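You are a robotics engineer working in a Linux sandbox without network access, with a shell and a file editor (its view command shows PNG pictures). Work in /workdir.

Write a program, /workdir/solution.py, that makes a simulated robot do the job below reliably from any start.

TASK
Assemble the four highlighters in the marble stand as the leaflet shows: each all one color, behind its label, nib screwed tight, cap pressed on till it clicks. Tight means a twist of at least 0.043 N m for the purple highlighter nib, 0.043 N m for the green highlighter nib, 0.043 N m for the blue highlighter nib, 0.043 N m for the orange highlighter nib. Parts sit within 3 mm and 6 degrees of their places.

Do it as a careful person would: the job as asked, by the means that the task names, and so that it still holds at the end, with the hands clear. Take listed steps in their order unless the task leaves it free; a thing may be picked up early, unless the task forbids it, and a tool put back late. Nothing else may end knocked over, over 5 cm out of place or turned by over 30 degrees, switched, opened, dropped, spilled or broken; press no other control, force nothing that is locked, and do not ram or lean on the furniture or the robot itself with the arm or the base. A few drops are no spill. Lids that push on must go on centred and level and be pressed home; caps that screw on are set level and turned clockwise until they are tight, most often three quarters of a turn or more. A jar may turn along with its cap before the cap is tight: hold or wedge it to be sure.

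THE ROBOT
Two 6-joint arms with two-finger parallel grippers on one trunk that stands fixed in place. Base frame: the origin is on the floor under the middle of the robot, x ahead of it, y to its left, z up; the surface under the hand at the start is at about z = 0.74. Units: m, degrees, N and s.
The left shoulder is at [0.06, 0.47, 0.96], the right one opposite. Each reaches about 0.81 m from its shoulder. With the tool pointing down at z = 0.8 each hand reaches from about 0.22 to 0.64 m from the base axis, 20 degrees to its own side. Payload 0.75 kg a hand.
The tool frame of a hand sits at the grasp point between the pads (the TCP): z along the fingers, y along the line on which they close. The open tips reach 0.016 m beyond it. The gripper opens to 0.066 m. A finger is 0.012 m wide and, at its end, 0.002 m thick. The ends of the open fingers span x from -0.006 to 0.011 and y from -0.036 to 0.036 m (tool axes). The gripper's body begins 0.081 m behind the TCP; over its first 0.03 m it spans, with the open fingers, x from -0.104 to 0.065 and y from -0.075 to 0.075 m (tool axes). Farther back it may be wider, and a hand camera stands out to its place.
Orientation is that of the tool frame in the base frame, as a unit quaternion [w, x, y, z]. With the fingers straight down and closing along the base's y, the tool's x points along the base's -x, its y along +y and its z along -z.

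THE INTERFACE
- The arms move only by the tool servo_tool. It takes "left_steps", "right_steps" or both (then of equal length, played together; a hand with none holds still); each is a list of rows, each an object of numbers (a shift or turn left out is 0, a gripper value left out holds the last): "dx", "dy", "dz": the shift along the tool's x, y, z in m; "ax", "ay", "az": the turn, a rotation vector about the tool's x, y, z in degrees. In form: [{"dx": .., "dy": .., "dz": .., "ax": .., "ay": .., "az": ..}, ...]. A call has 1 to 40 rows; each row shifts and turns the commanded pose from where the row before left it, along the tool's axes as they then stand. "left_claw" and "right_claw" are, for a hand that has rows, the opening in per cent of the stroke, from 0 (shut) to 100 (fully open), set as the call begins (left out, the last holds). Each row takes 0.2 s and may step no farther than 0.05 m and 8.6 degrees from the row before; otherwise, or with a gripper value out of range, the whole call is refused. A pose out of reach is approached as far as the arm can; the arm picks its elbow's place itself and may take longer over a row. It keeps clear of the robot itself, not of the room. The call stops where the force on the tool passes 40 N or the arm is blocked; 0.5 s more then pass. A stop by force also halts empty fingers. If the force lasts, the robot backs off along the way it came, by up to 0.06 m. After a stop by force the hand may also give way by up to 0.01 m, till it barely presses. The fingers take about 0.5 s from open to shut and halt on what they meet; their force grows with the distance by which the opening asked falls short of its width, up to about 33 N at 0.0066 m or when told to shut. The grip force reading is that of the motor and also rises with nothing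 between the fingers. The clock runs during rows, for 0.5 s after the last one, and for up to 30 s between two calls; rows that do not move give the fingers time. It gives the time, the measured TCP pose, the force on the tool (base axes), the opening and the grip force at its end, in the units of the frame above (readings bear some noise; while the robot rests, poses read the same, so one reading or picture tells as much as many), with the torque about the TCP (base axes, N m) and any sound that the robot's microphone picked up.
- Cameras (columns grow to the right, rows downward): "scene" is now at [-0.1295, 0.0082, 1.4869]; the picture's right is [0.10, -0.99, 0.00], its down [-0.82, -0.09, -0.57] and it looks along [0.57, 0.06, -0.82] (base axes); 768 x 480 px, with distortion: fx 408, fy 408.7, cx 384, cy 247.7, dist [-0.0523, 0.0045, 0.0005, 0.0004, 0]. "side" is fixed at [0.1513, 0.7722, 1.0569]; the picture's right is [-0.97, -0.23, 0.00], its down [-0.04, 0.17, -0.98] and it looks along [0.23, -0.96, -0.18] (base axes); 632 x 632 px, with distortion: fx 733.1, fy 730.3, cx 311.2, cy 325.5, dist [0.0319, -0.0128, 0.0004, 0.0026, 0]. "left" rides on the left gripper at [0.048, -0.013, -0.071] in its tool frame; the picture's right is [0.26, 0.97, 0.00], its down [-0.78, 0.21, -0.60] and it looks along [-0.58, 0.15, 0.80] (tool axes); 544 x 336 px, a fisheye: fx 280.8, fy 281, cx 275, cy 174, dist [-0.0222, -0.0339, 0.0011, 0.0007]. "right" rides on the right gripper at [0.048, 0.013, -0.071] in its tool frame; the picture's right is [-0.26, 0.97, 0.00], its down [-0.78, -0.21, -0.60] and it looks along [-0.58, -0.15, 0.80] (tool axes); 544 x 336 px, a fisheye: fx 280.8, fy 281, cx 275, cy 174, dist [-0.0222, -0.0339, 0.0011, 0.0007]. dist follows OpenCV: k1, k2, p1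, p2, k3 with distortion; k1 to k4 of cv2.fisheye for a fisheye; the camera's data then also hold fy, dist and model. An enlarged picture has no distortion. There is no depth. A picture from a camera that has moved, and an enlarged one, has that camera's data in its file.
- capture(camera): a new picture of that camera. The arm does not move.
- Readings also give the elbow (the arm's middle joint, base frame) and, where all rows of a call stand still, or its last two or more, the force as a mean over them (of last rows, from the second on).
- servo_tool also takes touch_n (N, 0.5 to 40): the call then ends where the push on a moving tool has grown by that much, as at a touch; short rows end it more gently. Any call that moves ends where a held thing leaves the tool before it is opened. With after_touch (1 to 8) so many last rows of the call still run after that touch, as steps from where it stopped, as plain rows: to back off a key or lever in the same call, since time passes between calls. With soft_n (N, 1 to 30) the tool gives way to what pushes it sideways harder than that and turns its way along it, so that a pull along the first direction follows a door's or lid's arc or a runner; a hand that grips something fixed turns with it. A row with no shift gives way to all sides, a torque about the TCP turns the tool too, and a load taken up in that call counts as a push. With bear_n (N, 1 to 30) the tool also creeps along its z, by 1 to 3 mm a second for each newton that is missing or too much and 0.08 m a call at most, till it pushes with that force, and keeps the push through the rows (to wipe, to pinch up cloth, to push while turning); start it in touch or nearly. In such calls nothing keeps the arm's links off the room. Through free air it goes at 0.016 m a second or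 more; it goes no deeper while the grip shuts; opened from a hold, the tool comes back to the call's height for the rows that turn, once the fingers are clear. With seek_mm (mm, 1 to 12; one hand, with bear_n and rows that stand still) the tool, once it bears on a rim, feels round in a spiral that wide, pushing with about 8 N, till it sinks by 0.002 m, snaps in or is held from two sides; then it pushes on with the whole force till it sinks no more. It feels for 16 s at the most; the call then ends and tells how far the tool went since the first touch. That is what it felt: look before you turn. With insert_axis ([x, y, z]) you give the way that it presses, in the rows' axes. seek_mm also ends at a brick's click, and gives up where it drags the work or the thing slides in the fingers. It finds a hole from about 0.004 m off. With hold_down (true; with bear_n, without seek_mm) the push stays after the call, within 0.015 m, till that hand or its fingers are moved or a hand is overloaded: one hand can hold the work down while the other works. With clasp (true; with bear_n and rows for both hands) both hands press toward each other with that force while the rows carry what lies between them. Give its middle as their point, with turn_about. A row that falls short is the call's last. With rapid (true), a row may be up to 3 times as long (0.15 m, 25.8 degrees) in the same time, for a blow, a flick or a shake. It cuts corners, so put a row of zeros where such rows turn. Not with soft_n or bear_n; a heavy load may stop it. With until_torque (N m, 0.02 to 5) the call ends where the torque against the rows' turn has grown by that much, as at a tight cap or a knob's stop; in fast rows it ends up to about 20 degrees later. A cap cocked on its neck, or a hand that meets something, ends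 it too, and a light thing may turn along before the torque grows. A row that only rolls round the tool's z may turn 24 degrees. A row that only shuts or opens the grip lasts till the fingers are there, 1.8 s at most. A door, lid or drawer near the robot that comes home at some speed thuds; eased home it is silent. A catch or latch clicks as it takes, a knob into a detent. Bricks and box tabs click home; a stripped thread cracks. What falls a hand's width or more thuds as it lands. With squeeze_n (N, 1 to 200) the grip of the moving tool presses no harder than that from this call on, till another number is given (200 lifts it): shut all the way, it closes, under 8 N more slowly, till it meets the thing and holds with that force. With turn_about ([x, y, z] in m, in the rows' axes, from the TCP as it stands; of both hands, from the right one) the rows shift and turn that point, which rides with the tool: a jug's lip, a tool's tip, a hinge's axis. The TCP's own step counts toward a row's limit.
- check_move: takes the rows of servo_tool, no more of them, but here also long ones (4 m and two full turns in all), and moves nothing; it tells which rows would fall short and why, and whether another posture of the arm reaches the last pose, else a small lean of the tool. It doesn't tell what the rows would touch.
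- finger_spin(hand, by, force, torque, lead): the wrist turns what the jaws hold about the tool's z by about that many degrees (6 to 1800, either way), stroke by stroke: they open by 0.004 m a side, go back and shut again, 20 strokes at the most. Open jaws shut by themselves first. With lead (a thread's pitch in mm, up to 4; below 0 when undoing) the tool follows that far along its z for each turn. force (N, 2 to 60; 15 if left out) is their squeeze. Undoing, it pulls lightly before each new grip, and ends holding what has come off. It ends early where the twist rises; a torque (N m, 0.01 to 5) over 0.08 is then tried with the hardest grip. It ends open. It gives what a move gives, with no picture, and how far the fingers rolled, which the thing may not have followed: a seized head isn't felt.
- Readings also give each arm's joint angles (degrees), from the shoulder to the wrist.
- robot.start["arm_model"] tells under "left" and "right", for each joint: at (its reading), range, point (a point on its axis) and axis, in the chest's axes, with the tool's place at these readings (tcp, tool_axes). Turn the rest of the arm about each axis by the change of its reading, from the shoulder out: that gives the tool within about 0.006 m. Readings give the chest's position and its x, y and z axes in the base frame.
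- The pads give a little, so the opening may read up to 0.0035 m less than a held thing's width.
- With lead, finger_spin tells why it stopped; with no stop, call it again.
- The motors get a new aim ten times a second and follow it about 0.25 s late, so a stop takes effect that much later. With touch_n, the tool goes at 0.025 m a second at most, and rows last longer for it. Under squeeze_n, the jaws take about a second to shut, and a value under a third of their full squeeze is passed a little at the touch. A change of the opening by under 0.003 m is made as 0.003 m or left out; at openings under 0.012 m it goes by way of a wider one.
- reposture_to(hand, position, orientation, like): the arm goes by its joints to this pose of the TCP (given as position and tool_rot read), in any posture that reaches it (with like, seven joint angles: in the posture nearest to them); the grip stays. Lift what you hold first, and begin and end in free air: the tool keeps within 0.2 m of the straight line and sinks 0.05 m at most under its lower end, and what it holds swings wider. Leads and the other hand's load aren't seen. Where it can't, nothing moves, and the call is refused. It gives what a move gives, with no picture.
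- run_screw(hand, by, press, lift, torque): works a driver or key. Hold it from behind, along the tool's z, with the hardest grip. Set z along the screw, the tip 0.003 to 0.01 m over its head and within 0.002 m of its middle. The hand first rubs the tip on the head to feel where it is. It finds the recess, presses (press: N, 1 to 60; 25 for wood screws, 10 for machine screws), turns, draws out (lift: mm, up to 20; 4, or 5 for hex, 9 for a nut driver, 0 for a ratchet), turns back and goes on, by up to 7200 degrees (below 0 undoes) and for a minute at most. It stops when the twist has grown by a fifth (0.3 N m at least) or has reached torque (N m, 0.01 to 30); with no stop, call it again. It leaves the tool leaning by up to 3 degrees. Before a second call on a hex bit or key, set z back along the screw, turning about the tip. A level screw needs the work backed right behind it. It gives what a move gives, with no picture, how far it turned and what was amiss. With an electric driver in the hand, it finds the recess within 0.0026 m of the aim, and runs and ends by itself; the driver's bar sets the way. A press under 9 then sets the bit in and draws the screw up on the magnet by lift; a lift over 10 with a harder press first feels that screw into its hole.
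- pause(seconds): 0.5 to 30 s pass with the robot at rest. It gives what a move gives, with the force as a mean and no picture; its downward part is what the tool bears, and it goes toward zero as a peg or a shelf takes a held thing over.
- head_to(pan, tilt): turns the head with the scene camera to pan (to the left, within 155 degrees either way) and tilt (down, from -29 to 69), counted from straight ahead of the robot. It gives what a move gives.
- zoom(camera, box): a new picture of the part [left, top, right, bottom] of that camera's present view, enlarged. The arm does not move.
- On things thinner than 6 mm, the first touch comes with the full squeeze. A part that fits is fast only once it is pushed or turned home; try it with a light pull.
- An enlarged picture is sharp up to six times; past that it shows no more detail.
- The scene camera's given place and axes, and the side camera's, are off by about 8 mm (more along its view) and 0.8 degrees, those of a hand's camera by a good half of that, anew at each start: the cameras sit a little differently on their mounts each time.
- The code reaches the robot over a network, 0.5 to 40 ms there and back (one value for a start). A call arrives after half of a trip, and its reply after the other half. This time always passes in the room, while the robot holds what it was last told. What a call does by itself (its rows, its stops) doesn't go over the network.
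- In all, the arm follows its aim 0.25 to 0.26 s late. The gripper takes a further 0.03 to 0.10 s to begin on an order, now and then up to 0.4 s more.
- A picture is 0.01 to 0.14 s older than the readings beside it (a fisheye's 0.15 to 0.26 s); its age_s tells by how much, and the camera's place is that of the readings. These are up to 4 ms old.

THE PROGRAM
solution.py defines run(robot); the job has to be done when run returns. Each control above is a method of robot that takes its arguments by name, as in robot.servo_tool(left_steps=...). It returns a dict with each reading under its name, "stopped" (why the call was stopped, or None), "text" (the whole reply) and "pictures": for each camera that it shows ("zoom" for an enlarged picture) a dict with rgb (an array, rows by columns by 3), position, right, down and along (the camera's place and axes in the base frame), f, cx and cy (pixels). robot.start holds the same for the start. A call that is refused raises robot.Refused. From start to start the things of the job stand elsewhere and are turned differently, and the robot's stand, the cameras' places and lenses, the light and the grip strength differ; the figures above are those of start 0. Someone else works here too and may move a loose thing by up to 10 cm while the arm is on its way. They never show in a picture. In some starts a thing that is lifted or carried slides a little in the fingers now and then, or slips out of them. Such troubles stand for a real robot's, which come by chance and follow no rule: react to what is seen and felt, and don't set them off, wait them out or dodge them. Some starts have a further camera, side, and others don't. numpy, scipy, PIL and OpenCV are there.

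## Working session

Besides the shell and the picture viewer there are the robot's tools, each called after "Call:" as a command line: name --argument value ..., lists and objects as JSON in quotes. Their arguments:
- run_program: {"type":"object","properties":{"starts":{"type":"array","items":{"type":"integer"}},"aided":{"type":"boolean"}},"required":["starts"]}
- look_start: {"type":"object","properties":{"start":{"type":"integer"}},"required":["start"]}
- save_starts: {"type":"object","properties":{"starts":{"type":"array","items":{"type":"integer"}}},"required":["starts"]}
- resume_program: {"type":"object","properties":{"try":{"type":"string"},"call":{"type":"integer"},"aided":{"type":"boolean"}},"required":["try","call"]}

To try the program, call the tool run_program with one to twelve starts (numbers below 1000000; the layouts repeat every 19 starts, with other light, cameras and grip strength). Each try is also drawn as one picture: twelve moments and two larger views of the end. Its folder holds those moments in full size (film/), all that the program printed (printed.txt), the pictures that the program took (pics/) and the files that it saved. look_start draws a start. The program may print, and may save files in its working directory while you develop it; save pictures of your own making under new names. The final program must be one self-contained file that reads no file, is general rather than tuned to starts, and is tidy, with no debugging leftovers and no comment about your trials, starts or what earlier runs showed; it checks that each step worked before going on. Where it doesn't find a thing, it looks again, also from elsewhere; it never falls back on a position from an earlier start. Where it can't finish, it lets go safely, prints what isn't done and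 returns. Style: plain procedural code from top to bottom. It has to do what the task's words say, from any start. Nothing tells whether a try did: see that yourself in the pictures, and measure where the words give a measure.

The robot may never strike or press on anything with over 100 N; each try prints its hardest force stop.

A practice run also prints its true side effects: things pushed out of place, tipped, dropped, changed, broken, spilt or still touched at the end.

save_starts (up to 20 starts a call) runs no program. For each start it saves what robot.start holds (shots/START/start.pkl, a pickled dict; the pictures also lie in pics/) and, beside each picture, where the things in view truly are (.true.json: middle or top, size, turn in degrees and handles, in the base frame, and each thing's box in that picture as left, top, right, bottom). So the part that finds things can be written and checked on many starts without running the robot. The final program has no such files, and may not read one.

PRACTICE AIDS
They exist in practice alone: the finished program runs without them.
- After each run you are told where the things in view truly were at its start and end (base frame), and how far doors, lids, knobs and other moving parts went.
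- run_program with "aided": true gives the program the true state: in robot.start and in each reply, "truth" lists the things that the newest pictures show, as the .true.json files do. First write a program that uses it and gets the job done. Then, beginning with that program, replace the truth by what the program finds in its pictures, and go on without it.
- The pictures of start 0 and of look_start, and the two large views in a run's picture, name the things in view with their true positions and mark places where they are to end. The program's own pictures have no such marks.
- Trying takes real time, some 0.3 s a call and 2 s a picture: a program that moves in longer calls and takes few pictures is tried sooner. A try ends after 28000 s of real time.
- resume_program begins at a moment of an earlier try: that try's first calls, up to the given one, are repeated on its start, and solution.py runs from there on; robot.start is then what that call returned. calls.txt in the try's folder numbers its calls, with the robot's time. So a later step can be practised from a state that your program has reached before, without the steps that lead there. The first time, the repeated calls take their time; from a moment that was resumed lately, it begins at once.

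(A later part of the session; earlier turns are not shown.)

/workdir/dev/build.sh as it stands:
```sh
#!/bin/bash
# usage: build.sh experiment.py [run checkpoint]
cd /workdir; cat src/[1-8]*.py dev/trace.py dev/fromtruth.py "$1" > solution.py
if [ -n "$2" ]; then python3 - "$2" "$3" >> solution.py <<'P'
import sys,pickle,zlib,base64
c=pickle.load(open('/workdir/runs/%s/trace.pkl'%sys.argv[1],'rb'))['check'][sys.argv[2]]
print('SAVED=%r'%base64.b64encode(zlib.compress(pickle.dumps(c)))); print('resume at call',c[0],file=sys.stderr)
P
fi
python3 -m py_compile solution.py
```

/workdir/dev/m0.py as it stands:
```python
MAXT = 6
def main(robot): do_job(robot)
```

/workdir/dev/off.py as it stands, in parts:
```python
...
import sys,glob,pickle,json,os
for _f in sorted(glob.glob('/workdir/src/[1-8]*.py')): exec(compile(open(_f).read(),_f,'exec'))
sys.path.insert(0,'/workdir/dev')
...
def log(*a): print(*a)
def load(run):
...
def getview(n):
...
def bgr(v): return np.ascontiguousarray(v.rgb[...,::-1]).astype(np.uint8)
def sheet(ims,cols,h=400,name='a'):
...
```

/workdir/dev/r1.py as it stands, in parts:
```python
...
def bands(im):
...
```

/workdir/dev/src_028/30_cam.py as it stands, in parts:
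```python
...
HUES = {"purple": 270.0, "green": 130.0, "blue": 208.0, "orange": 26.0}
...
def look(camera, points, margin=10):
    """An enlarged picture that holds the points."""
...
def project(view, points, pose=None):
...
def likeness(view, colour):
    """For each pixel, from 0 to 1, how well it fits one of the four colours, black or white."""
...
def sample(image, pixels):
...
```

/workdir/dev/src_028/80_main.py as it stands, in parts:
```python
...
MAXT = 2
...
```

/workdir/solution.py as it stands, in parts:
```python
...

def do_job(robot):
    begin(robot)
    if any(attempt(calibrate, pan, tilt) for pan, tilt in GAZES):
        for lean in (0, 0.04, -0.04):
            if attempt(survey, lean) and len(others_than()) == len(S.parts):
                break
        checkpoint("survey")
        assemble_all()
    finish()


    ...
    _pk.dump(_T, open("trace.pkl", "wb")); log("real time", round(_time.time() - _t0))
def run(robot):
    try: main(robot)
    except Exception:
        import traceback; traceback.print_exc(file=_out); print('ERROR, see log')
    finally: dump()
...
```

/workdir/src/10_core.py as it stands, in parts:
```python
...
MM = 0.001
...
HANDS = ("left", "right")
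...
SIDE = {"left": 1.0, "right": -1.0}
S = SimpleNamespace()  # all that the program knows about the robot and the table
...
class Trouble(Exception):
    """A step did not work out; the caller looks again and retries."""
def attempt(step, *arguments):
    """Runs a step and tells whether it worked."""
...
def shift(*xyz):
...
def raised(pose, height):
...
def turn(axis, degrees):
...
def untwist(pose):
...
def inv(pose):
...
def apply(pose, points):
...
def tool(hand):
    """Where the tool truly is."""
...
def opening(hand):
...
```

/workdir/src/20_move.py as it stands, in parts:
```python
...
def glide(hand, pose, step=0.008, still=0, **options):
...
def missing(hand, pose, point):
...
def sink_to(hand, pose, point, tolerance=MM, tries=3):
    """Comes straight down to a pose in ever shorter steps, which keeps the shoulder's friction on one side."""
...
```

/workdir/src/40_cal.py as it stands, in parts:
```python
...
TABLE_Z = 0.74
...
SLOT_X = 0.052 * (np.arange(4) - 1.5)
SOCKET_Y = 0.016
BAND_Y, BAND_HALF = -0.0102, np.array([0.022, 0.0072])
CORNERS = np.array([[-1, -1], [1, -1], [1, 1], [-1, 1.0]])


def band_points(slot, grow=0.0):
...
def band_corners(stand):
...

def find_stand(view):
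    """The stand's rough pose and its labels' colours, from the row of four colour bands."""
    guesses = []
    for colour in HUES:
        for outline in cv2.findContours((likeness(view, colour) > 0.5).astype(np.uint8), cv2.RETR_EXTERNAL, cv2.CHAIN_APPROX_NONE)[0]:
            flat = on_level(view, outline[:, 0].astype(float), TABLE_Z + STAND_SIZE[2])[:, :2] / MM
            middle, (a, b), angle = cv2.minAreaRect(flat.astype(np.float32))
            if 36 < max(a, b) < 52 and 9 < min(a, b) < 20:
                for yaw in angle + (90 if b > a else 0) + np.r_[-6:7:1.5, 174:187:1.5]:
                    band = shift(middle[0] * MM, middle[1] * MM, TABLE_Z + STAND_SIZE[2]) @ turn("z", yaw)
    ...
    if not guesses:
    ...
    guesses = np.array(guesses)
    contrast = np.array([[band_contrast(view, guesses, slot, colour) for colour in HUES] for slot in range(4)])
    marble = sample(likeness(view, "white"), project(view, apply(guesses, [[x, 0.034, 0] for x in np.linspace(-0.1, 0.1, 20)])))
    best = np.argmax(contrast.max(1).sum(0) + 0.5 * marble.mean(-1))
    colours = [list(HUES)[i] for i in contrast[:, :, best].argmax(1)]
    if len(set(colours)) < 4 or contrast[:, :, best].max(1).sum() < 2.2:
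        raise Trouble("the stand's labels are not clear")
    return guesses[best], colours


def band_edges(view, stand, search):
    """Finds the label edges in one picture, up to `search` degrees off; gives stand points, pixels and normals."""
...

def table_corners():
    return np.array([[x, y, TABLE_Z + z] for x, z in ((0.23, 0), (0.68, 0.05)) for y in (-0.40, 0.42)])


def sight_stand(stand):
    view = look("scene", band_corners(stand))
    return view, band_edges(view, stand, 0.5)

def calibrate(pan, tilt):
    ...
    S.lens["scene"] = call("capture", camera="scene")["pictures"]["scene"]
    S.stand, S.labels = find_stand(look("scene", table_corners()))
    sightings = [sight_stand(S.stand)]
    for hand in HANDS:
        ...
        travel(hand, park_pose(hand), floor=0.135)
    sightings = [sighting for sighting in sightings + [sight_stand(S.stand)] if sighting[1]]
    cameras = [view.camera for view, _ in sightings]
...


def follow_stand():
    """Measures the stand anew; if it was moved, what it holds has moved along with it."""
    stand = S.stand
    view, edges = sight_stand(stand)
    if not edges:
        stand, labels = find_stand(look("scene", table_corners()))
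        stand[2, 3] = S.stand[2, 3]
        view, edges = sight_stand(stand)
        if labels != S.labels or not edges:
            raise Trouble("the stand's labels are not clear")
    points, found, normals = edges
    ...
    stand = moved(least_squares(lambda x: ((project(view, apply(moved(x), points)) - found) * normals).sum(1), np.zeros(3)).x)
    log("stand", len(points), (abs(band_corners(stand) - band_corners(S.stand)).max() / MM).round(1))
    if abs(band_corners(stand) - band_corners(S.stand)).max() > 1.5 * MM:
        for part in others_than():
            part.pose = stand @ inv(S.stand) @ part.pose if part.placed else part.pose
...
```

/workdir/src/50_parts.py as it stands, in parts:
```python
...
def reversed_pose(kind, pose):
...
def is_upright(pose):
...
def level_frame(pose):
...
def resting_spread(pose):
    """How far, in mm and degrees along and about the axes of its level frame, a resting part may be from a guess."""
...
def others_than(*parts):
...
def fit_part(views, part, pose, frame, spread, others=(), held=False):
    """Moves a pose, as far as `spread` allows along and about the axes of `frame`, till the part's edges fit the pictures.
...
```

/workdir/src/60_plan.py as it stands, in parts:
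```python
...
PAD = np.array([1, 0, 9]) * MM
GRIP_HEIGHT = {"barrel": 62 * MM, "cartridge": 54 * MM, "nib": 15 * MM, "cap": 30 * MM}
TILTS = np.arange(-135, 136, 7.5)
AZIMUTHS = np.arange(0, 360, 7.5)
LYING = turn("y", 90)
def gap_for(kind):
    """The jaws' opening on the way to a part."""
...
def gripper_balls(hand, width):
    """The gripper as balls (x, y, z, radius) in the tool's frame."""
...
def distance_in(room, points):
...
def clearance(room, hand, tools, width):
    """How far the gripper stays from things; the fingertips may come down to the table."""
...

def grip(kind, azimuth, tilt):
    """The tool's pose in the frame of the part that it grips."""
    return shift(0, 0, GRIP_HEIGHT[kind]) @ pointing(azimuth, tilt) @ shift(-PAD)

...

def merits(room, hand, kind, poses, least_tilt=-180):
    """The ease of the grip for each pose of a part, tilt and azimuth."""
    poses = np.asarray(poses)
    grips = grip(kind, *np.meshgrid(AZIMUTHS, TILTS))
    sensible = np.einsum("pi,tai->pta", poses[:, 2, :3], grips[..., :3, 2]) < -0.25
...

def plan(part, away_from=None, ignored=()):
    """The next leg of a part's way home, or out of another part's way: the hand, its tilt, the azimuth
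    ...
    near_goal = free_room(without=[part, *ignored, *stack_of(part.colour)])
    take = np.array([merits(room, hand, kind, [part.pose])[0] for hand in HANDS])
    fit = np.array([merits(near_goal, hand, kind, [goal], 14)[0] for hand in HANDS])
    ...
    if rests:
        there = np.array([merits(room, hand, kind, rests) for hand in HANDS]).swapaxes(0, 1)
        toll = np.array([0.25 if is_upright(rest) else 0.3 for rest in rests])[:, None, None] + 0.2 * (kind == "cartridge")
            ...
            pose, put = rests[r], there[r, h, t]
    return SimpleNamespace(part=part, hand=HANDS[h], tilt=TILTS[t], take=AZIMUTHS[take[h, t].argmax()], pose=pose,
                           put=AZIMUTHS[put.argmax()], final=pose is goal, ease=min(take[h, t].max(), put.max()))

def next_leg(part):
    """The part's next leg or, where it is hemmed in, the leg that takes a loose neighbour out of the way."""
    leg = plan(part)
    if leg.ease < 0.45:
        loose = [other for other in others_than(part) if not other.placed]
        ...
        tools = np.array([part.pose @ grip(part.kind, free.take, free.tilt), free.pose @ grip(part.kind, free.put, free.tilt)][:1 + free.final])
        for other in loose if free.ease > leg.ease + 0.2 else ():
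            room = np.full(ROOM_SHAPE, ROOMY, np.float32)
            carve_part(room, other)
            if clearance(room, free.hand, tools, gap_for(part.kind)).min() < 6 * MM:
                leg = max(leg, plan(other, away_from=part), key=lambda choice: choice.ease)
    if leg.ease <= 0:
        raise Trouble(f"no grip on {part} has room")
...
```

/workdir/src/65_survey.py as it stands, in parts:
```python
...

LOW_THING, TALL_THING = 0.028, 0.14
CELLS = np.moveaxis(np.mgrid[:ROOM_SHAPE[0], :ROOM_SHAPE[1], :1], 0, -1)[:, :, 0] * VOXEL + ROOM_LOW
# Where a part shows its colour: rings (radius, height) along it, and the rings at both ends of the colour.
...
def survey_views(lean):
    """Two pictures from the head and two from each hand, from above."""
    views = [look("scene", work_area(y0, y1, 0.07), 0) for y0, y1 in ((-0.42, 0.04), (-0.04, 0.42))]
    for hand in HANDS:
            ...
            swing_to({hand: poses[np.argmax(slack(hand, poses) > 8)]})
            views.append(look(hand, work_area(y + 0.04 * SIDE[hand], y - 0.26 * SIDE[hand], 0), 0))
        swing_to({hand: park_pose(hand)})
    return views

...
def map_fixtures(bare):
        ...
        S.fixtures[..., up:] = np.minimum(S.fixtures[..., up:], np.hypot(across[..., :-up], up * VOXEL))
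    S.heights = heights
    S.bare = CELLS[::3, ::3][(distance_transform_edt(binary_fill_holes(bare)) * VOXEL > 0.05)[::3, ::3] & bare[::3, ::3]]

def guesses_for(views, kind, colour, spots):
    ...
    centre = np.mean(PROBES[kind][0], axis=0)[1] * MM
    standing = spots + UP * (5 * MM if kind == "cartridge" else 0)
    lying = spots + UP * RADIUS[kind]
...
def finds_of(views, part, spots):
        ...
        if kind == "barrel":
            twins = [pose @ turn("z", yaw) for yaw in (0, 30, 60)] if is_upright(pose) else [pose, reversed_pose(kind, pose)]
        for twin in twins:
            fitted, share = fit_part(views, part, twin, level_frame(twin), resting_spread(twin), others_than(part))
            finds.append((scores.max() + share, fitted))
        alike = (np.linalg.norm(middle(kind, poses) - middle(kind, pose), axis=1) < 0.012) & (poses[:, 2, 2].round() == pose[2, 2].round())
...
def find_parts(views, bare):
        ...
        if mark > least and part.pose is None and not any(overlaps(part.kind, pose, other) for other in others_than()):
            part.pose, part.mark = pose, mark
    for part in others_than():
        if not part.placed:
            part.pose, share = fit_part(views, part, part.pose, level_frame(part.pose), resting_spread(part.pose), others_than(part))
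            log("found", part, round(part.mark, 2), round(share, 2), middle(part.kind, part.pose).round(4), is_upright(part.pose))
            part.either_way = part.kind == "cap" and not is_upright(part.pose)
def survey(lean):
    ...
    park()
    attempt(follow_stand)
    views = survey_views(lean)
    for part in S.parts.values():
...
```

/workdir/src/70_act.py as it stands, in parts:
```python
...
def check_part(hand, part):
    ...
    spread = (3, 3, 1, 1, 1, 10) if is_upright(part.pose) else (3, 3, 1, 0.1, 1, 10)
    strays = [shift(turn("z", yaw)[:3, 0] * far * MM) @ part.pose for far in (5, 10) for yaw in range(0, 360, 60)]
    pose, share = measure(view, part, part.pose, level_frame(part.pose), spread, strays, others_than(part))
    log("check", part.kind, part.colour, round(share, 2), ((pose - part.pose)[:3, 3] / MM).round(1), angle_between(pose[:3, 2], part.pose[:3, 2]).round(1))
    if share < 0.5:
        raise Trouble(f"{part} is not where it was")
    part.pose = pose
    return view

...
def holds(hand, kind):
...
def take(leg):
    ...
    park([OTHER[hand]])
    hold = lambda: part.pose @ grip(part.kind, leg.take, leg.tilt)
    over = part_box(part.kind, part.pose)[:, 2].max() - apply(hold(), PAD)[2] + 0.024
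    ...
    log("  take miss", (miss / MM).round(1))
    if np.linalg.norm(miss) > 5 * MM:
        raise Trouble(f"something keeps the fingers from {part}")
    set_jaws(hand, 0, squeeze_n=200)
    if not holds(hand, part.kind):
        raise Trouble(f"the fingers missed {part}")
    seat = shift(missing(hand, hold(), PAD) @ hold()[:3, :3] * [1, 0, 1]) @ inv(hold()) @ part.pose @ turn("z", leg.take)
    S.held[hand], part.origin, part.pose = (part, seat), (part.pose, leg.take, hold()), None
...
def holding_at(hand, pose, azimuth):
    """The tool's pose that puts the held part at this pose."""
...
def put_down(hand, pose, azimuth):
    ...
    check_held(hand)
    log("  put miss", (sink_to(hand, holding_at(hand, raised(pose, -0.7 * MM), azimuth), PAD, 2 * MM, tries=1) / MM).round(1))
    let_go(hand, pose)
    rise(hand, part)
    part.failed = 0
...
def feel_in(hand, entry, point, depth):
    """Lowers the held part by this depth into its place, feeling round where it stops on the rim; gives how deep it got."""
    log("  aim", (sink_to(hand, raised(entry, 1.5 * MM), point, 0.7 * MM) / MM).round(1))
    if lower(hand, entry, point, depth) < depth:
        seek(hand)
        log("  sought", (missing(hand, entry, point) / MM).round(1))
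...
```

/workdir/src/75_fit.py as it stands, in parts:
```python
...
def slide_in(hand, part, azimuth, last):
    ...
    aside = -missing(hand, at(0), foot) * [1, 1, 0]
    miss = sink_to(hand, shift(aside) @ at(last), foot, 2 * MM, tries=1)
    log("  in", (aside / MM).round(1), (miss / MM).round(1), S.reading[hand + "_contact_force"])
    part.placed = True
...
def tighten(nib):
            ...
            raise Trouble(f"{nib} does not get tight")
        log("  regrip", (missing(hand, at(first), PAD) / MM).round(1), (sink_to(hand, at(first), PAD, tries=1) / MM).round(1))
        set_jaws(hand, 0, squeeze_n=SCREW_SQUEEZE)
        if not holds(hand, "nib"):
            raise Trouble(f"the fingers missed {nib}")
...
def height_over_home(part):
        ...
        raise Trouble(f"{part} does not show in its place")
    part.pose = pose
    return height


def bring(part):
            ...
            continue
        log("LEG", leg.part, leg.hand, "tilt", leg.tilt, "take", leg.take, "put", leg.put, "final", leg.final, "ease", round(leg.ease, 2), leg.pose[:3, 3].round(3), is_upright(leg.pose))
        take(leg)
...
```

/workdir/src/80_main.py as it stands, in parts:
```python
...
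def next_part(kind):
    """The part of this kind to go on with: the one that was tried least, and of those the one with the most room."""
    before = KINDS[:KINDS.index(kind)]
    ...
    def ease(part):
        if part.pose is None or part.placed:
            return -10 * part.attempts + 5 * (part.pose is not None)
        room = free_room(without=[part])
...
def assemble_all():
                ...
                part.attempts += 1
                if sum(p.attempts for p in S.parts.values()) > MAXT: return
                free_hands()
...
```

```bash
cd /workdir; d=runs/035_start58; grep -n -E "DROP|TROUBLE|LEG|check|held|put miss" $d/log.txt | cut -c1-170 | grep -n -B22 -m1 "does not get nearer"; echo; grep -E "DROP|TROUBLE" runs/035_start6[014]/log.txt | cut -c10-120 | uniq -f2 -c | head -70
```

```text
76-481:[510 955s]   put miss [-0.5  0.2 -0.9]
77-482:[513 958s] check cap green 0.88 [-0.9 -0.2 -0.5] 0.5
78-483:[513 958s] LEG the green cap right tilt -15.0 take 52.5 put 60.0 final False ease 1.16 [ 0.309 -0.141  0.74 ] True
79-484:[515 967s] check cap green 0.85 [-0.2 -0.1 -0.2] 0.1
80-486:[522 975s] held cap 0.83 [ 1.3 -1.2  8. ] was [2.1 0.  8.5] [-0.2  0.  -0.1] width 0.0213
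81-487:[525 978s]   put miss [-0.4 -0.8 -1. ]
82-488:[528 981s] check cap green 0.88 [-0.5  1.2 -0.3] 0.5
83-489:[528 981s] LEG the green cap right tilt -15.0 take 52.5 put 60.0 final False ease 1.16 [ 0.309 -0.141  0.74 ] True
84-490:[530 990s] check cap green 0.86 [-0.2  0.3 -0.3] 0.0
85-492:[537 998s] held cap 0.81 [ 0.  -1.2  8.4] was [ 0.2 -0.   8.5] [-0.  -0.5 -0. ] width 0.0216
86-493:[540 1001s]   put miss [ 0.5  0.7 -0.5]
87-494:[543 1004s] check cap green 0.83 [-1.7 -0.7 -0.4] 0.4
88-495:[543 1004s] LEG the green cap right tilt -15.0 take 52.5 put 60.0 final False ease 1.16 [ 0.309 -0.141  0.74 ] True
89-496:[545 1012s] check cap green 0.85 [-0.1  0.1 -0.3] 0.1
90-498:[552 1021s] held cap 0.78 [ 0.8 -1.2  9. ] was [ 1.3 -0.   9.2] [-0.  -0.2 -0. ] width 0.0216
91-499:[555 1023s]   put miss [ 0.6 -0.3 -0.3]
92-500:[558 1027s] check cap green 0.86 [-1.6  0.6 -0.4] 0.4
93-501:[558 1027s] LEG the green cap right tilt -15.0 take 52.5 put 60.0 final False ease 1.16 [ 0.309 -0.141  0.74 ] True
94-502:[560 1036s] check cap green 0.9 [-0.4  0.3 -0.4] 0.1
95-504:[567 1044s] held cap 0.8 [ 1.2 -1.2  8.9] was [ 1.7 -0.   9.3] [-0.  -0.2 -0. ] width 0.0213
96-505:[570 1047s]   put miss [-0.1  0.4 -0.3]
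97-506:[573 1051s] check cap green 0.87 [-1.3  0.2 -0.4] 0.5
98:507:[573 1051s] TROUBLE the purple cartridge does not get nearer to its place 

      1 start60/log.txt:[71 136s] DROP the green barrel 1.0 [0.502 0.067 0.801]
      1 start60/log.txt:[72 137s] TROUBLE dropped 
      1 start60/log.txt:[165 281s] DROP the green cartridge 1.0 [0.502 0.067 0.849]
      1 start60/log.txt:[166 283s] TROUBLE dropped 
      1 start60/log.txt:[192 333s] DROP the orange cartridge 1.0 [ 0.533 -0.03   0.845]
      1 start60/log.txt:[193 335s] TROUBLE dropped 
      1 start60/log.txt:[237 413s] DROP the blue cartridge 0.75 [0.513 0.024 0.86 ]
      1 start60/log.txt:[238 415s] TROUBLE dropped 
      2 start60/log.txt:[257 458s] TROUBLE the purple cartridge is not where it was 
      1 start60/log.txt:[306 557s] TROUBLE stopped in row 1 (right hand): the force on the tool passed its limit at 46 
      1 start60/log.txt:[337 626s] DROP the purple cartridge 0.63 [0.458 0.108 0.864]
      1 start60/log.txt:[338 628s] TROUBLE dropped 
      1 start60/log.txt:[408 726s] TROUBLE the purple cartridge does not show in its place 
      1 start60/log.txt:[429 768s] TROUBLE stopped in row 3 (left hand): the force on the tool passed its limit at 41 N
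      1 start60/log.txt:[466 822s] TROUBLE the purple cartridge sits too high 
      1 start60/log.txt:[490 865s] DROP the green nib 0.0 [ 0.544 -0.117  0.763]
      1 start60/log.txt:[491 867s] TROUBLE dropped 
      1 start60/log.txt:[517 920s] DROP the orange nib 1.0 [ 0.532 -0.032  0.85 ]
      1 start60/log.txt:[518 922s] TROUBLE dropped 
      1 start61/log.txt:[71 143s] DROP the green barrel 1.0 [0.587 0.098 0.796]
      1 start61/log.txt:[72 145s] TROUBLE dropped 
      1 start61/log.txt:[115 228s] DROP the blue barrel 0.97 [0.595 0.047 0.796]
      1 start61/log.txt:[116 230s] TROUBLE dropped 
      1 start61/log.txt:[143 289s] DROP the purple barrel 0.34 [0.409 0.115 0.857]
      1 start61/log.txt:[144 291s] TROUBLE dropped 
      1 start61/log.txt:[169 349s] DROP the orange barrel 1.0 [0.344 0.002 0.761]
      1 start61/log.txt:[170 351s] TROUBLE dropped 
      1 start61/log.txt:[188 380s] TROUBLE no grip on the orange barrel has room 
      1 start61/log.txt:[205 440s] TROUBLE the purple barrel does not show in its place 
      1 start61/log.txt:[226 489s] TROUBLE no grip on the orange barrel has room 
      1 start61/log.txt:[245 533s] TROUBLE the purple barrel does not show in its place 
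      1 start61/log.txt:[262 558s] TROUBLE no grip on the orange barrel has room 
      1 start61/log.txt:[279 613s] TROUBLE the purple barrel does not show in its place 
      1 start61/log.txt:[296 637s] TROUBLE no grip on the orange barrel has room 
      1 start61/log.txt:[313 691s] TROUBLE the purple barrel does not show in its place 
      1 start61/log.txt:[330 715s] TROUBLE no grip on the orange barrel has room 
      1 start61/log.txt:[347 770s] TROUBLE the purple barrel does not show in its place 
      1 start61/log.txt:[397 845s] DROP the green cartridge 0.28 [ 0.479 -0.019  0.836]
      1 start61/log.txt:[398 847s] TROUBLE dropped 
      1 start61/log.txt:[490 1003s] DROP the green nib 1.0 [0.586 0.097 0.859]
      1 start61/log.txt:[491 1004s] TROUBLE dropped 
      1 start64/log.txt:[71 148s] DROP the purple barrel 0.82 [0.456 0.066 0.856]
      1 start64/log.txt:[72 150s] TROUBLE dropped 
      1 start64/log.txt:[119 232s] DROP the orange barrel 0.8 [0.487 0.219 0.86 ]
      1 start64/log.txt:[120 234s] TROUBLE dropped 
      1 start64/log.txt:[145 289s] DROP the blue barrel 0.38 [0.409 0.207 0.861]
      1 start64/log.txt:[146 291s] TROUBLE dropped 
      1 start64/log.txt:[241 430s] DROP the orange cartridge 1.0 [0.489 0.219 0.849]
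      1 start64/log.txt:[242 432s] TROUBLE dropped 
      1 start64/log.txt:[267 480s] DROP the green cartridge 0.0 [0.37  0.045 0.775]
      1 start64/log.txt:[268 482s] TROUBLE dropped 
      1 start64/log.txt:[293 535s] DROP the blue cartridge 0.72 [0.477 0.169 0.866]
      1 start64/log.txt:[294 537s] TROUBLE dropped 
      1 start64/log.txt:[300 544s] TROUBLE the stand's labels are not clear 
      1 start64/log.txt:[374 647s] TROUBLE something keeps the fingers from the purple nib 
      1 start64/log.txt:[380 656s] TROUBLE the stand's labels are not clear 
      1 start64/log.txt:[427 739s] TROUBLE something keeps the fingers from the blue nib 
      1 start64/log.txt:[433 748s] TROUBLE the stand's labels are not clear 
      1 start64/log.txt:[454 785s] DROP the purple nib 0.75 [0.457 0.066 0.893]
      1 start64/log.txt:[455 787s] TROUBLE dropped 
      1 start64/log.txt:[461 794s] TROUBLE the stand's labels are not clear 
      1 start64/log.txt:[485 840s] DROP the blue nib 0.98 [ 0.428 -0.024  0.762]
      1 start64/log.txt:[486 843s] TROUBLE dropped 
      1 start64/log.txt:[493 852s] TROUBLE the stand's labels are not clear 
```

```bash
cd /workdir; grep -n -B4 "something keeps" runs/035_start64/log.txt | cut -c1-170; grep -B8 "\[306 " runs/035_start60/log.txt | cut -c1-200 | tail -10; grep "orange barrel" runs/035_start61/log.txt | sed -n 1,8p | cut -c1-170; cat > dev/k1.py <<'E'
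exec(open('/workdir/dev/off.py').read())
load('035_start64')
for c in TR['calls']:
    if 366<=c[0]<=374 or 419<=c[0]<=427:
        h='right' if 'right_steps' in c[2] else 'left'
        print(c[0],h,len(c[2].get(h+'_steps',[])),c[3][h+'_position'],c[4][h][:3,3],c[3][h+'_contact_force'],c[3][h+'_joint angles'])
ims=[bgr(getview(n)) for n in (368,420)]
load('035_start61'); ns=[n for n,v in VIEWS.items() if 172<n<190]; ims+=[bgr(getview(n)) for n in ns[1:3]]
sheet(ims,2,420)
E
python3 dev/k1.py
```

```text
308-[366 637s] home the orange nib 0.99 6.5 [-0.1 -0. ]
309-[366 637s] LEG the purple nib left tilt 15.0 take 300.0 put 217.5 final True ease 1.02 [0.457 0.066 0.824] True
310-[368 642s] check nib purple 1.0 [-1.2  0.3 -0.1] 0.2
311-[374 647s]   take miss [ 1.8 -1.5  4.5]
312:[374 647s] TROUBLE something keeps the fingers from the purple nib 
--
337-[417 721s] home the green nib 0.89 7.0 [-0.1  0. ]
338-[417 721s] LEG the blue nib right tilt -45.0 take 180.0 put 285.0 final False ease 0.35 [ 0.417 -0.087  0.74 ] True
339-[420 733s] check nib blue 1.0 [-0.8 -0.  -0.4] 0.6
340-[427 739s]   take miss [ -1.4  -1.1 -11.1]
341:[427 739s] TROUBLE something keeps the fingers from the blue nib 
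[293 526s] found the green cap 1.79 0.93 [ 0.3691 -0.2052  0.7636] True
[293 526s] found the blue cap 1.87 0.96 [ 0.5326 -0.2263  0.7637] True
[293 526s] found the orange cap 1.89 0.99 [ 0.4405 -0.1798  0.7637] True
[293 526s] CHECKPOINT purple_cartridge_2 293
[293 526s] LEG the blue cartridge right tilt 67.5 take 0.0 put 82.5 final True ease 0.02 [0.519 0.017 0.774] True
[295 548s] check cartridge blue 0.95 [-1.1 -0.1 -0.5] 1.6
[304 555s]   take miss [-1.1 -0.6 -3.8]
[305 556s] TEXT servo_tool stopped in row 1 (right hand): the force on the tool passed its limit at 46 N (the readings are from after the stop); the commanded pose is now the measured one []
[306 557s] TROUBLE stopped in row 1 (right hand): the force on the tool passed its limit at 46 N (the readings are from after the stop); the commanded pose is now the measured one 
[63 108s] found the orange barrel 1.61 0.86 [0.4511 0.3408 0.7819] True
[90 171s] found the orange barrel 1.61 0.85 [0.4511 0.3407 0.7818] True
[134 256s] found the orange barrel 1.57 0.86 [0.4512 0.3407 0.7818] True
[161 315s] found the orange barrel 1.57 0.83 [0.4512 0.3408 0.7819] True
[161 315s] LEG the orange barrel left tilt -15.0 take 270.0 put 180.0 final False ease 1.11 [0.345 0.003 0.74 ] True
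[169 349s] DROP the orange barrel 1.0 [0.344 0.002 0.761]
[188 380s]   candidate the orange barrel 1.76 [0.397 0.001 0.75 ] False
[188 380s]   candidate the orange barrel 1.46 [0.397 0.001 0.75 ] False
367 left 16 [0.4467, -0.025, 0.8157] [ 0.4469 -0.0277  0.8213] [2.8, -3.8, 2.9] [50.5, 54.7, 0.0, 50.5, 5.4, 57.5, -10.3]
369 left 4 [0.447, -0.0257, 0.7761] [ 0.4469 -0.0278  0.7802] [3.7, -3.5, 1.7] [50.7, 58.4, 0.0, 51.1, 5.3, 53.4, -9.5]
370 left 1 [0.4463, -0.0247, 0.7707] [ 0.4464 -0.0271  0.7752] [3.0, -3.6, 2.1] [50.7, 58.6, 0.0, 51.7, 5.3, 52.6, -9.5]
371 left 1 [0.4446, -0.0238, 0.7649] [ 0.4486 -0.0298  0.7753] [-9.2, 10.2, 3.0] [50.7, 59.2, 0.0, 51.8, 5.6, 52.5, -10.0]
372 left 1 [0.448, -0.026, 0.7655] [ 0.4537 -0.0286  0.775 ] [-5.0, 5.4, 2.4] [50.6, 59.5, 0.0, 51.2, 5.5, 52.0, -9.9]
373 left 1 [0.4484, -0.0243, 0.7654] [ 0.4541 -0.0296  0.7946] [8.6, -9.9, -2.7] [50.6, 59.5, 0.0, 51.0, 5.1, 52.4, -9.4]
374 left 1 [0.4449, -0.0236, 0.7621] [ 0.4494 -0.0327  0.7944] [11.4, -13.4, -4.9] [50.7, 59.5, 0.0, 51.6, 5.6, 52.4, -9.8]
419 right 27 [0.5161, -0.0181, 0.7888] [ 0.5183 -0.0128  0.7991] [-5.6, -7.5, 3.3] [54.7, 56.2, 0.0, 63.4, -54.8, 42.8, 85.6]
421 right 2 [0.5181, -0.0171, 0.77] [ 0.5185 -0.0121  0.7762] [-7.1, -9.5, 4.7] [54.7, 59.0, 0.0, 62.1, -57.0, 42.1, 89.8]
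422 right 1 [0.5176, -0.0166, 0.7693] [ 0.5149 -0.0152  0.7675] [1.5, 1.8, 7.0] [54.7, 59.0, 0.0, 62.1, -57.1, 41.9, 90.2]
423 right 1 [0.5179, -0.0166, 0.769] [ 0.5134 -0.0163  0.7625] [1.4, 0.7, 10.9] [54.8, 59.0, 0.0, 62.4, -57.9, 41.6, 91.2]
424 right 1 [0.5178, -0.0166, 0.7687] [ 0.5116 -0.0186  0.7576] [2.7, -1.1, 12.6] [54.8, 59.0, 0.0, 62.4, -57.7, 41.7, 91.2]
425 right 1 [0.5178, -0.0174, 0.7698] [ 0.51   -0.0198  0.7527] [-1.8, -7.1, 15.9] [54.9, 59.0, 0.0, 62.3, -58.2, 42.1, 91.3]
426 right 1 [0.5175, -0.017, 0.7693] [ 0.5079 -0.0191  0.7478] [-1.4, -6.2, 18.4] [54.9, 59.0, 0.0, 62.4, -58.0, 42.0, 91.3]
427 right 1 [0.5173, -0.0166, 0.7691] [ 0.5063 -0.0199  0.7429] [-4.0, -9.2, 20.6] [54.8, 59.0, 0.0, 62.3, -57.9, 41.9, 91.2]
```

View /workdir/view/a.png

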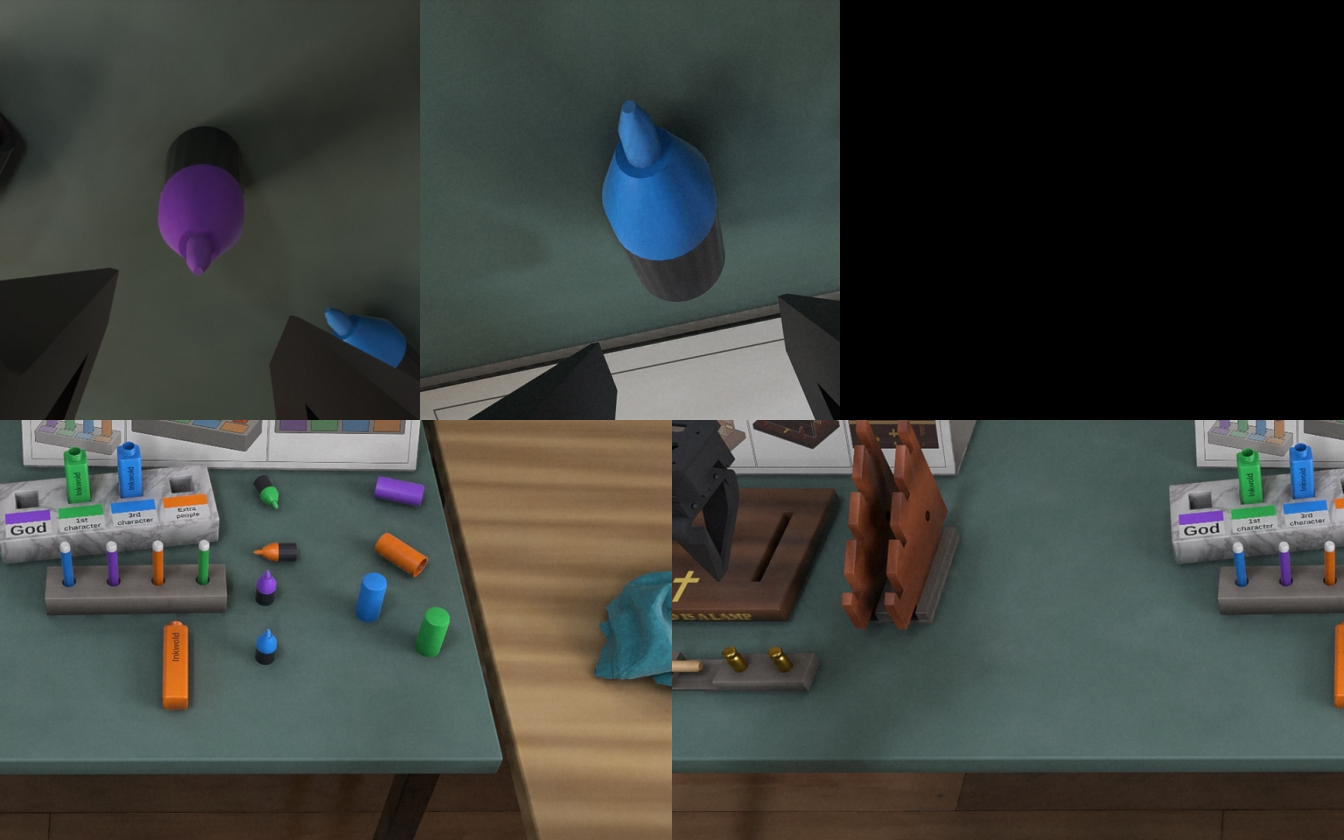

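```bash
cd /workdir; grep -h -E "check barrel green" runs/035_start57/log.txt | tail -5; grep -h "check cartridge purple" runs/035_start60/log.txt;  grep -h -B1 "is not where it was" runs/035_start58/log.txt runs/035_start63/log.txt| grep -E "check|stack" | cut -c1-90 | head -12; grep -h " check " runs/03[12]*/log.txt | awk '{print $4, $6}' | sort -k2 -n | head -8 | tr '\n' ';'
```

```text
[163 312s] check barrel green 0.45 [-0.2  0.4  0.4] 1.4
[184 364s] check barrel green 0.48 [-0.2  0.5  0.1] 1.3
[203 412s] check barrel green 0.46 [-0.7  0.4  0.3] 1.5
[222 457s] check barrel green 0.45 [ 6.5  0.5 -0.7] 1.7
[241 500s] check barrel green 0.41 [ 1.5 -3.6  0.8] 3.2
[257 458s] check cartridge purple 0.17 [-0.1  0.7  0.3] 0.1
[276 502s] check cartridge purple 0.17 [0.3 1.2 0.3] 0.1
[331 618s] check cartridge purple 0.97 [-0.6  0.6  0.3] 0.2
[426 764s] check cartridge purple 0.83 [ 0.5 -0.  -0.2] 0.4
[320 574s] check cartridge green 0.44 [-2.  -0.1 -0.6] 1.4
[341 619s] check cartridge green 0.28 [-2.1 -0.  -0.6] 0.8
[415 775s] check cartridge green 0.39 [-3.5  1.1 -0.1] 1.8
[434 819s] check cartridge green 0.0 [1.3 0.4 0.9] 3.0
[172 369s] check barrel purple 0.5 [-2.3  1.2 -0. ] 0.6
[197 427s] check barrel purple 0.38 [ 0.  -0.8 -0.1] 0.3
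[216 473s] check barrel purple 0.46 [-2.2  1.  -0.1] 0.1
cap 0.58;cap 0.62;cartridge 0.62;cap 0.64;cap 0.67;cartridge 0.68;cap 0.7;cap 0.71;
```

```bash
cd /workdir; cp -r src src_035; cat > dev/ed1.py <<'E'
import re
def sub(f,a,b):
    p='/workdir/src/'+f; s=open(p).read(); assert s.count(a)==1,(f,a,s.count(a)); open(p,'w').write(s.replace(a,b))
sub('40_cal.py','''def find_stand(view):
    """The stand's rough pose and its labels' colours, from the row of four colour bands."""''','''def find_stand(view, colours=None):
    """The stand's rough pose and, unless they are known, its labels' colours: four colour bands beside four dark sockets."""''')
sub('40_cal.py','''    marble = sample(likeness(view, "white"), project(view, apply(guesses, [[x, 0.034, 0] for x in np.linspace(-0.1, 0.1, 20)])))
    best = np.argmax(contrast.max(1).sum(0) + 0.5 * marble.mean(-1))
    colours = [list(HUES)[i] for i in contrast[:, :, best].argmax(1)]
    if len(set(colours)) < 4 or contrast[:, :, best].max(1).sum() < 2.2:
''','''    if colours:
        contrast *= np.array([[colour == known for colour in HUES] for known in colours])[..., None]
    sockets, marble = (sample(view.rgb.max(2), project(view, apply(guesses, spots))).mean(-1) for spots in (
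        [[x + dx * MM, SOCKET_Y + dy * MM, 0] for x in SLOT_X for dx in aside for dy in (-6, 0, 6)] for aside in ((-6, 0, 6), (-19, 19))))
    best = np.argmax(contrast.max(1).sum(0) - np.clip(sockets / (marble + 1), 0.4, 1))
    colours = colours or [list(HUES)[i] for i in contrast[:, :, best].argmax(1)]
    if len(set(colours)) < 4 or contrast[:, :, best].max(1).sum() < 2.2:
''')
sub('40_cal.py','''def table_corners():
    return np.array([[x, y, TABLE_Z + z] for x, z in ((0.23, 0), (0.68, 0.05)) for y in (-0.40, 0.42)])


def sight_stand(stand):
    view = look("scene", band_corners(stand))
''','''def sight_stand(camera, stand):
    view = look(camera, band_corners(stand))
''')
sub('40_cal.py','''find_stand(look("scene", table_corners()))
    sightings = [sight_stand(S.stand)]''','''find_stand(look("scene", WORKPLACE))
    sightings = [sight_stand("scene", S.stand)]''')
sub('40_cal.py','sightings + [sight_stand(S.stand)] if','sightings + [sight_stand("scene", S.stand)] if')
sub('40_cal.py','''CORNERS = np.array([[-1, -1], [1, -1], [1, 1], [-1, 1.0]])
''','''CORNERS = np.array([[-1, -1], [1, -1], [1, 1], [-1, 1.0]])
WORKPLACE = np.array([[x, y, TABLE_Z + z] for x, z in ((0.23, 0), (0.68, 0.05)) for y in (-0.40, 0.42)])
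''')
sub('40_cal.py','''def follow_stand():''','''def follow_stand(camera):''')
sub('40_cal.py','''    view, edges = sight_stand(stand)
    if not edges:
        stand, labels = find_stand(look("scene", table_corners()))
        stand[2, 3] = S.stand[2, 3]
        view, edges = sight_stand(stand)
        if labels != S.labels or not edges:
''','''    view, edges = sight_stand(camera, stand)
    if not edges:
        stand, _ = find_stand(look(camera, stand[:3, 3] + np.c_[CORNERS * [0.15, 0.22], np.zeros(4)]), S.labels)
        stand[2, 3] = S.stand[2, 3]
        view, edges = sight_stand(camera, stand)
        if not edges:
''')
sub('40_cal.py','''log("stand", len''','''log("stand", camera, len''')
sub('40_cal.py','''.max() > 1.5 * MM:
        for part''','''.max() > (4 if camera in HANDS else 1.5) * MM:
        for part''')
sub('65_survey.py','''    """Two pictures from the head and two from each hand, from above."""
''','''    """Two pictures from the head and two from each hand, from above. The first camera that sees its labels measures the stand."""
    followed = attempt(follow_stand, "scene")
''')
sub('65_survey.py','''y - 0.26 * SIDE[hand], 0), 0))
''','''y - 0.26 * SIDE[hand], 0), 0))
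            followed = followed or attempt(follow_stand, hand)
''')
sub('65_survey.py','''    attempt(follow_stand)
''','')
sub('65_survey.py','''else [pose, reversed_pose(kind, pose)]
''','''else [pose, reversed_pose(kind, pose)]
        if kind == "cartridge" and is_upright(pose) and part.attempts:
            twins.append(raised(pose, -RACK_FLOOR))
''')
sub('65_survey.py','''(5 * MM if kind == "cartridge" else 0)''','''(RACK_FLOOR if kind == "cartridge" else 0)''')
sub('65_survey.py','''LOW_THING, TALL_THING = 0.028, 0.14
''','''LOW_THING, TALL_THING, RACK_FLOOR = 0.028, 0.14, 0.005
''')
sub('65_survey.py','''            part.pose, part.mark = pose, mark
''','''            part.pose = pose
            part.mark = mark  # DEV
''')
sub('65_survey.py','''            part.pose, share = fit_part(views, part, part.pose, level_frame(part.pose), resting_spread(part.pose), others_than(part))
            log("found", part, round(part.mark, 2), round(share, 2),''','''            part.pose, _ = fit_part(views, part, part.pose, level_frame(part.pose), resting_spread(part.pose), others_than(part))
            log("found", part, round(part.mark, 2), round(_, 2),''')
sub('65_survey.py','''    S.heights = heights
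''','''    S.heights = heights  # DEV
''')
# planning
sub('60_plan.py','''def grip(kind, azimuth, tilt):
    """The tool's pose in the frame of the part that it grips."""
    return shift(0, 0, GRIP_HEIGHT[kind]) @''','''def grip(kind, azimuth, tilt, level=1.0):
    """The tool's pose in the frame of the part that it grips, at a share of the usual height."""
    return shift(0, 0, GRIP_HEIGHT[kind] * level) @''')
sub('60_plan.py','def merits(room, hand, kind, poses, least_tilt=-180):','def merits(room, hand, kind, poses, least_tilt=-180, level=1.0):')
sub('60_plan.py','grips = grip(kind, *np.meshgrid(AZIMUTHS, TILTS))','grips = grip(kind, *np.meshgrid(AZIMUTHS, TILTS), level)')
sub('60_plan.py','def plan(part, away_from=None, ignored=()):','def plan(part, away_from=None, ignored=(), level=1.0):')
sub('60_plan.py','merits(room, hand, kind, [part.pose])[0]','merits(room, hand, kind, [part.pose], level=level)[0]')
sub('60_plan.py','merits(room, hand, kind, rests) for','merits(room, hand, kind, rests, level=level) for')
sub('60_plan.py','''tilt=TILTS[t], take=AZIMUTHS[take[h, t].argmax()], pose=pose,
''','''tilt=TILTS[t], level=level, take=AZIMUTHS[take[h, t].argmax()], pose=pose,
''')
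sub('60_plan.py','''    """The part's next leg or, where it is hemmed in, the leg that takes a loose neighbour out of the way."""
    leg = plan(part)
    if leg.ease < 0.45:''','''    """The part's next leg or, where it is hemmed in, one that takes it or a loose neighbour to where there is room."""
    legs = [plan(part)]
    if legs[0].ease < 0.2 and not is_upright(part.pose):
        legs += [plan(part, away_from=part, level=level) for level in (0.65, 0.35)]
    if legs[0].ease < 0.45:''')
sub('60_plan.py','''        for other in loose if free.ease > leg.ease + 0.2 else ():
''','''        balls = gripper_balls(free.hand, gap_for(part.kind))
        for other in loose if free.ease > legs[0].ease + 0.2 else ():
''')
sub('60_plan.py','''            if clearance(room, free.hand, tools, gap_for(part.kind)).min() < 6 * MM:
                leg = max(leg, plan(other, away_from=part), key=lambda choice: choice.ease)
''','''            if (distance_in(room, apply(tools, balls[:, :3])) - balls[:, 3]).min() < 6 * MM:
                legs.append(plan(other, away_from=part))
    leg = max(legs, key=lambda choice: choice.ease)
''')
# acting
sub('70_act.py','''for far in (5, 10) for yaw in range(0, 360, 60)]
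    pose, share = measure''','''for far in (5, 10) for yaw in range(0, 360, 60)]
    may_roll = part.kind == "barrel" and not is_upright(part.pose)
    if may_roll:
        strays.insert(0, raised(part.pose, TABLE_Z + 14 * MM - part.pose[2, 3]) @ turn("z", 45))
    if part.kind == "cartridge" and is_upright(part.pose):
        strays += [part.pose @ turn("z", yaw) @ turn("y", 6) @ turn("z", -yaw) for yaw in range(0, 360, 45)]
    pose, share = measure''')
sub('70_act.py','''    part.pose = pose
    return view
''','''    part.pose = shift(pose[:3, 3]) @ level_frame(pose) @ LYING if may_roll else pose
    return view
''')
sub('70_act.py','grip(part.kind, leg.take, leg.tilt)','grip(part.kind, leg.take, leg.tilt, leg.level)')
sub('70_act.py','''    if np.linalg.norm(miss) > 5 * MM:''','''    if max(np.linalg.norm(miss[:2]), -miss[2]) > 5 * MM:''')
sub('70_act.py','''    if not holds(hand, part.kind):
        raise Trouble(f"the fingers missed {part}")
''','''    if part.kind == "barrel" and not is_upright(part.pose) and opening(hand) > 24 * MM:
        glide(hand, raised(part.pose, 3 * MM) @ turn("z", 18) @ inv(part.pose) @ tool(hand))
        raise Trouble(f"{part} lay on an edge and had to be tipped on to its side")
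    if not holds(hand, part.kind):
        raise Trouble(f"the fingers missed {part}")
''')
sub('70_act.py','''    log("  put miss", (sink_to(hand, holding_at(hand, raised(pose, -0.7 * MM), azimuth), PAD, 2 * MM, tries=1) / MM).round(1))
''','''    sink_to(hand, holding_at(hand, raised(pose, -0.7 * MM), azimuth), PAD, 2 * MM, tries=1)
    log("  put miss", (missing(hand, holding_at(hand, raised(pose, -0.7 * MM), azimuth), PAD) / MM).round(1))
''')
sub('70_act.py','''    log("  aim", (sink_to(hand, raised(entry, 1.5 * MM), point, 0.7 * MM) / MM).round(1))
''','''    sink_to(hand, raised(entry, 1.5 * MM), point, 0.7 * MM)
    log("  aim", (missing(hand, raised(entry, 1.5 * MM), point) / MM).round(1))
''')
sub('75_fit.py','''    miss = sink_to(hand, shift(aside) @ at(last), foot, 2 * MM, tries=1)
    log("  in", (aside / MM).round(1), (miss / MM).round(1),''','''    sink_to(hand, shift(aside) @ at(last), foot, 2 * MM, tries=1)
    log("  in", (aside / MM).round(1), (missing(hand, shift(aside) @ at(last), foot) / MM).round(1),''')
sub('75_fit.py','''        log("  regrip", (missing(hand, at(first), PAD) / MM).round(1), (sink_to(hand, at(first), PAD, tries=1) / MM).round(1))
''','''        sink_to(hand, at(first), PAD, tries=1)
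        log("  regrip", (missing(hand, at(first), PAD) / MM).round(1))
''')
sub('75_fit.py','''"final", leg.final,''','''"level", leg.level, "final", leg.final,''')
sub('80_main.py','''    """The part of this kind to go on with: the one that was tried least, and of those the one with the most room."""''','''    """The part of this kind to go on with: one left unfinished in the stand, else the least tried with the most room."""''')
sub('80_main.py','''            return -10 * part.attempts + 5 * (part.pose is not None)''','''            return 15 * (part.attempts > 0) - 10 * part.attempts''')
sub('80_main.py','''> MAXT: return''','''> MAXT: return  # DEV''')
E
python3 dev/ed1.py; python3 -c "import pyflakes" ; cat > dev/fs4.py <<'E'
exec(open('/workdir/dev/off.py').read())
bad=0;n0=0
for d in sorted(glob.glob('/workdir/runs/03[125]*')+glob.glob('/workdir/runs/025*')):
    try:
        load(os.path.basename(d)); n=min(VIEWS); v=getview(n)
    except Exception as e: continue
    if n>8 or v.camera!='scene': continue
    st,lab=find_stand(v); e=abs(band_corners(st)-band_corners(S.stand)).max()/MM; n0+=1
    if e>4 or lab!=S.labels: print(d,e,lab,S.labels)
print(n0)
load('035_start57'); st,lab=find_stand(getview(422),S.labels); st[2,3]=S.stand[2,3]; print(untwist(st),len(band_edges(getview(423),st,.5)[0]))
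load('035_start64')
for n in [n for n in VIEWS if 461<=n<=475]:
    v=getview(n)
    try:
        st,_=find_stand(v,S.labels); e=band_edges(v,st,.5); print(n,v.camera,abs(band_corners(st)-band_corners(S.stand)).max()/MM,e and len(e[0]))
    except Trouble as t: print(n,v.camera,t)
E
python3 dev/fs4.py
```

```text
28
[ 0.5201 -0.0166  0.7758 -0.     -0.     -1.6385] 160
461 scene the stand's labels are not clear
462 scene the stand's labels are not clear
463 scene the stand's labels are not clear
465 left the stand's labels are not clear
467 left the stand's labels are not clear
470 right 2.971555646690896 100
472 right 2.673131914189025 110
475 right the stand's labels are not in viewTraceback (most recent call last):
  File "<string>", line 1, in <module>
    import pyflakes
ModuleNotFoundError: No module named 'pyflakes'
```

```bash
cd /workdir; cat > dev/final.py <<'E'
import glob,re,ast
src=''.join(open(f).read() for f in sorted(glob.glob('/workdir/src/[1-8]*.py')))
head=open('/workdir/dev/head.txt').read()
keep=[l for l in src.split('\n') if not (re.match(r'\s*(if [^:]*: )?(log|checkpoint)\(',l) or l.endswith('# DEV'))]
out=head+'\n'.join(keep).replace('def do_job(robot):','def run(robot):')
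tree=ast.parse(out)
# unused names
names={}
for n in ast.walk(tree):
    if isinstance(n,ast.Name) and isinstance(n.ctx,ast.Load): names[n.id]=1
for n in tree.body:
    if isinstance(n,(ast.FunctionDef,ast.ClassDef)):
        if n.name not in names and n.name!='run': print('unused',n.name)
        loads={x.id for x in ast.walk(n) if isinstance(x,ast.Name) and isinstance(x.ctx,ast.Load)}
        for x in ast.walk(n):
            if isinstance(x,ast.Name) and isinstance(x.ctx,ast.Store) and x.id not in loads and x.id!='_': print('unused',n.name,x.id)
            if isinstance(x,ast.arg) and x.arg not in loads: print('unused arg',n.name,x.arg)
    elif isinstance(n,ast.Assign):
        for x in ast.walk(n):
            if isinstance(x,ast.Name) and isinstance(x.ctx,ast.Store) and x.id not in names: print('unused',x.id)
    elif isinstance(n,(ast.Import,ast.ImportFrom)):
        for a in n.names:
            if (a.asname or a.name) not in names: print('unused import',a.name)
import builtins
defined={x.id for x in ast.walk(tree) if isinstance(x,ast.Name) and isinstance(x.ctx,ast.Store)}|{x.arg for x in ast.walk(tree) if isinstance(x,ast.arg)}|{x.name for x in ast.walk(tree) if isinstance(x,(ast.FunctionDef,ast.ClassDef,ast.ExceptHandler))}|{a.asname or a.name for x in ast.walk(tree) if isinstance(x,(ast.Import,ast.ImportFrom)) for a in x.names}
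print('undefined',[n for n in names if n not in defined and not hasattr(builtins,n)])
open('/workdir/solution.py','w').write(out); print(len(out.split('\n')),'lines; longest',max(map(len,out.split('\n'))))
E
cat > dev/head.txt <<'E'
"""Assembles the four highlighters in the marble stand.

The arms and cameras are first calibrated on the stand's labels. The parts are then found by their colours and
shapes, and put in as the leaflet shows: barrels, cartridges, nibs, caps. Each part is measured before it is gripped,
in the fingers and in its place; a step that did not work is tried again after a new look at the table.
"""

E
python3 dev/final.py; cp solution.py final_a.py; dev/build.sh dev/m0.py
```

```text
Traceback (most recent call last):
  File "/workdir/dev/final.py", line 6, in <module>
    tree=ast.parse(out)
    return compile(source, filename, mode, flags,
                   _feature_version=feature_version, optimize=optimize)
  File "<unknown>", line 1271
    "was", (apply(seat, [0, 0, GRIP_HEIGHT[part.kind]]) / MM).round(1), np.degrees(untwist(inv(view.tool) @ pose @ inv(seat))[3:]).round(1), "width", opening(hand))
IndentationError: unexpected indent
```

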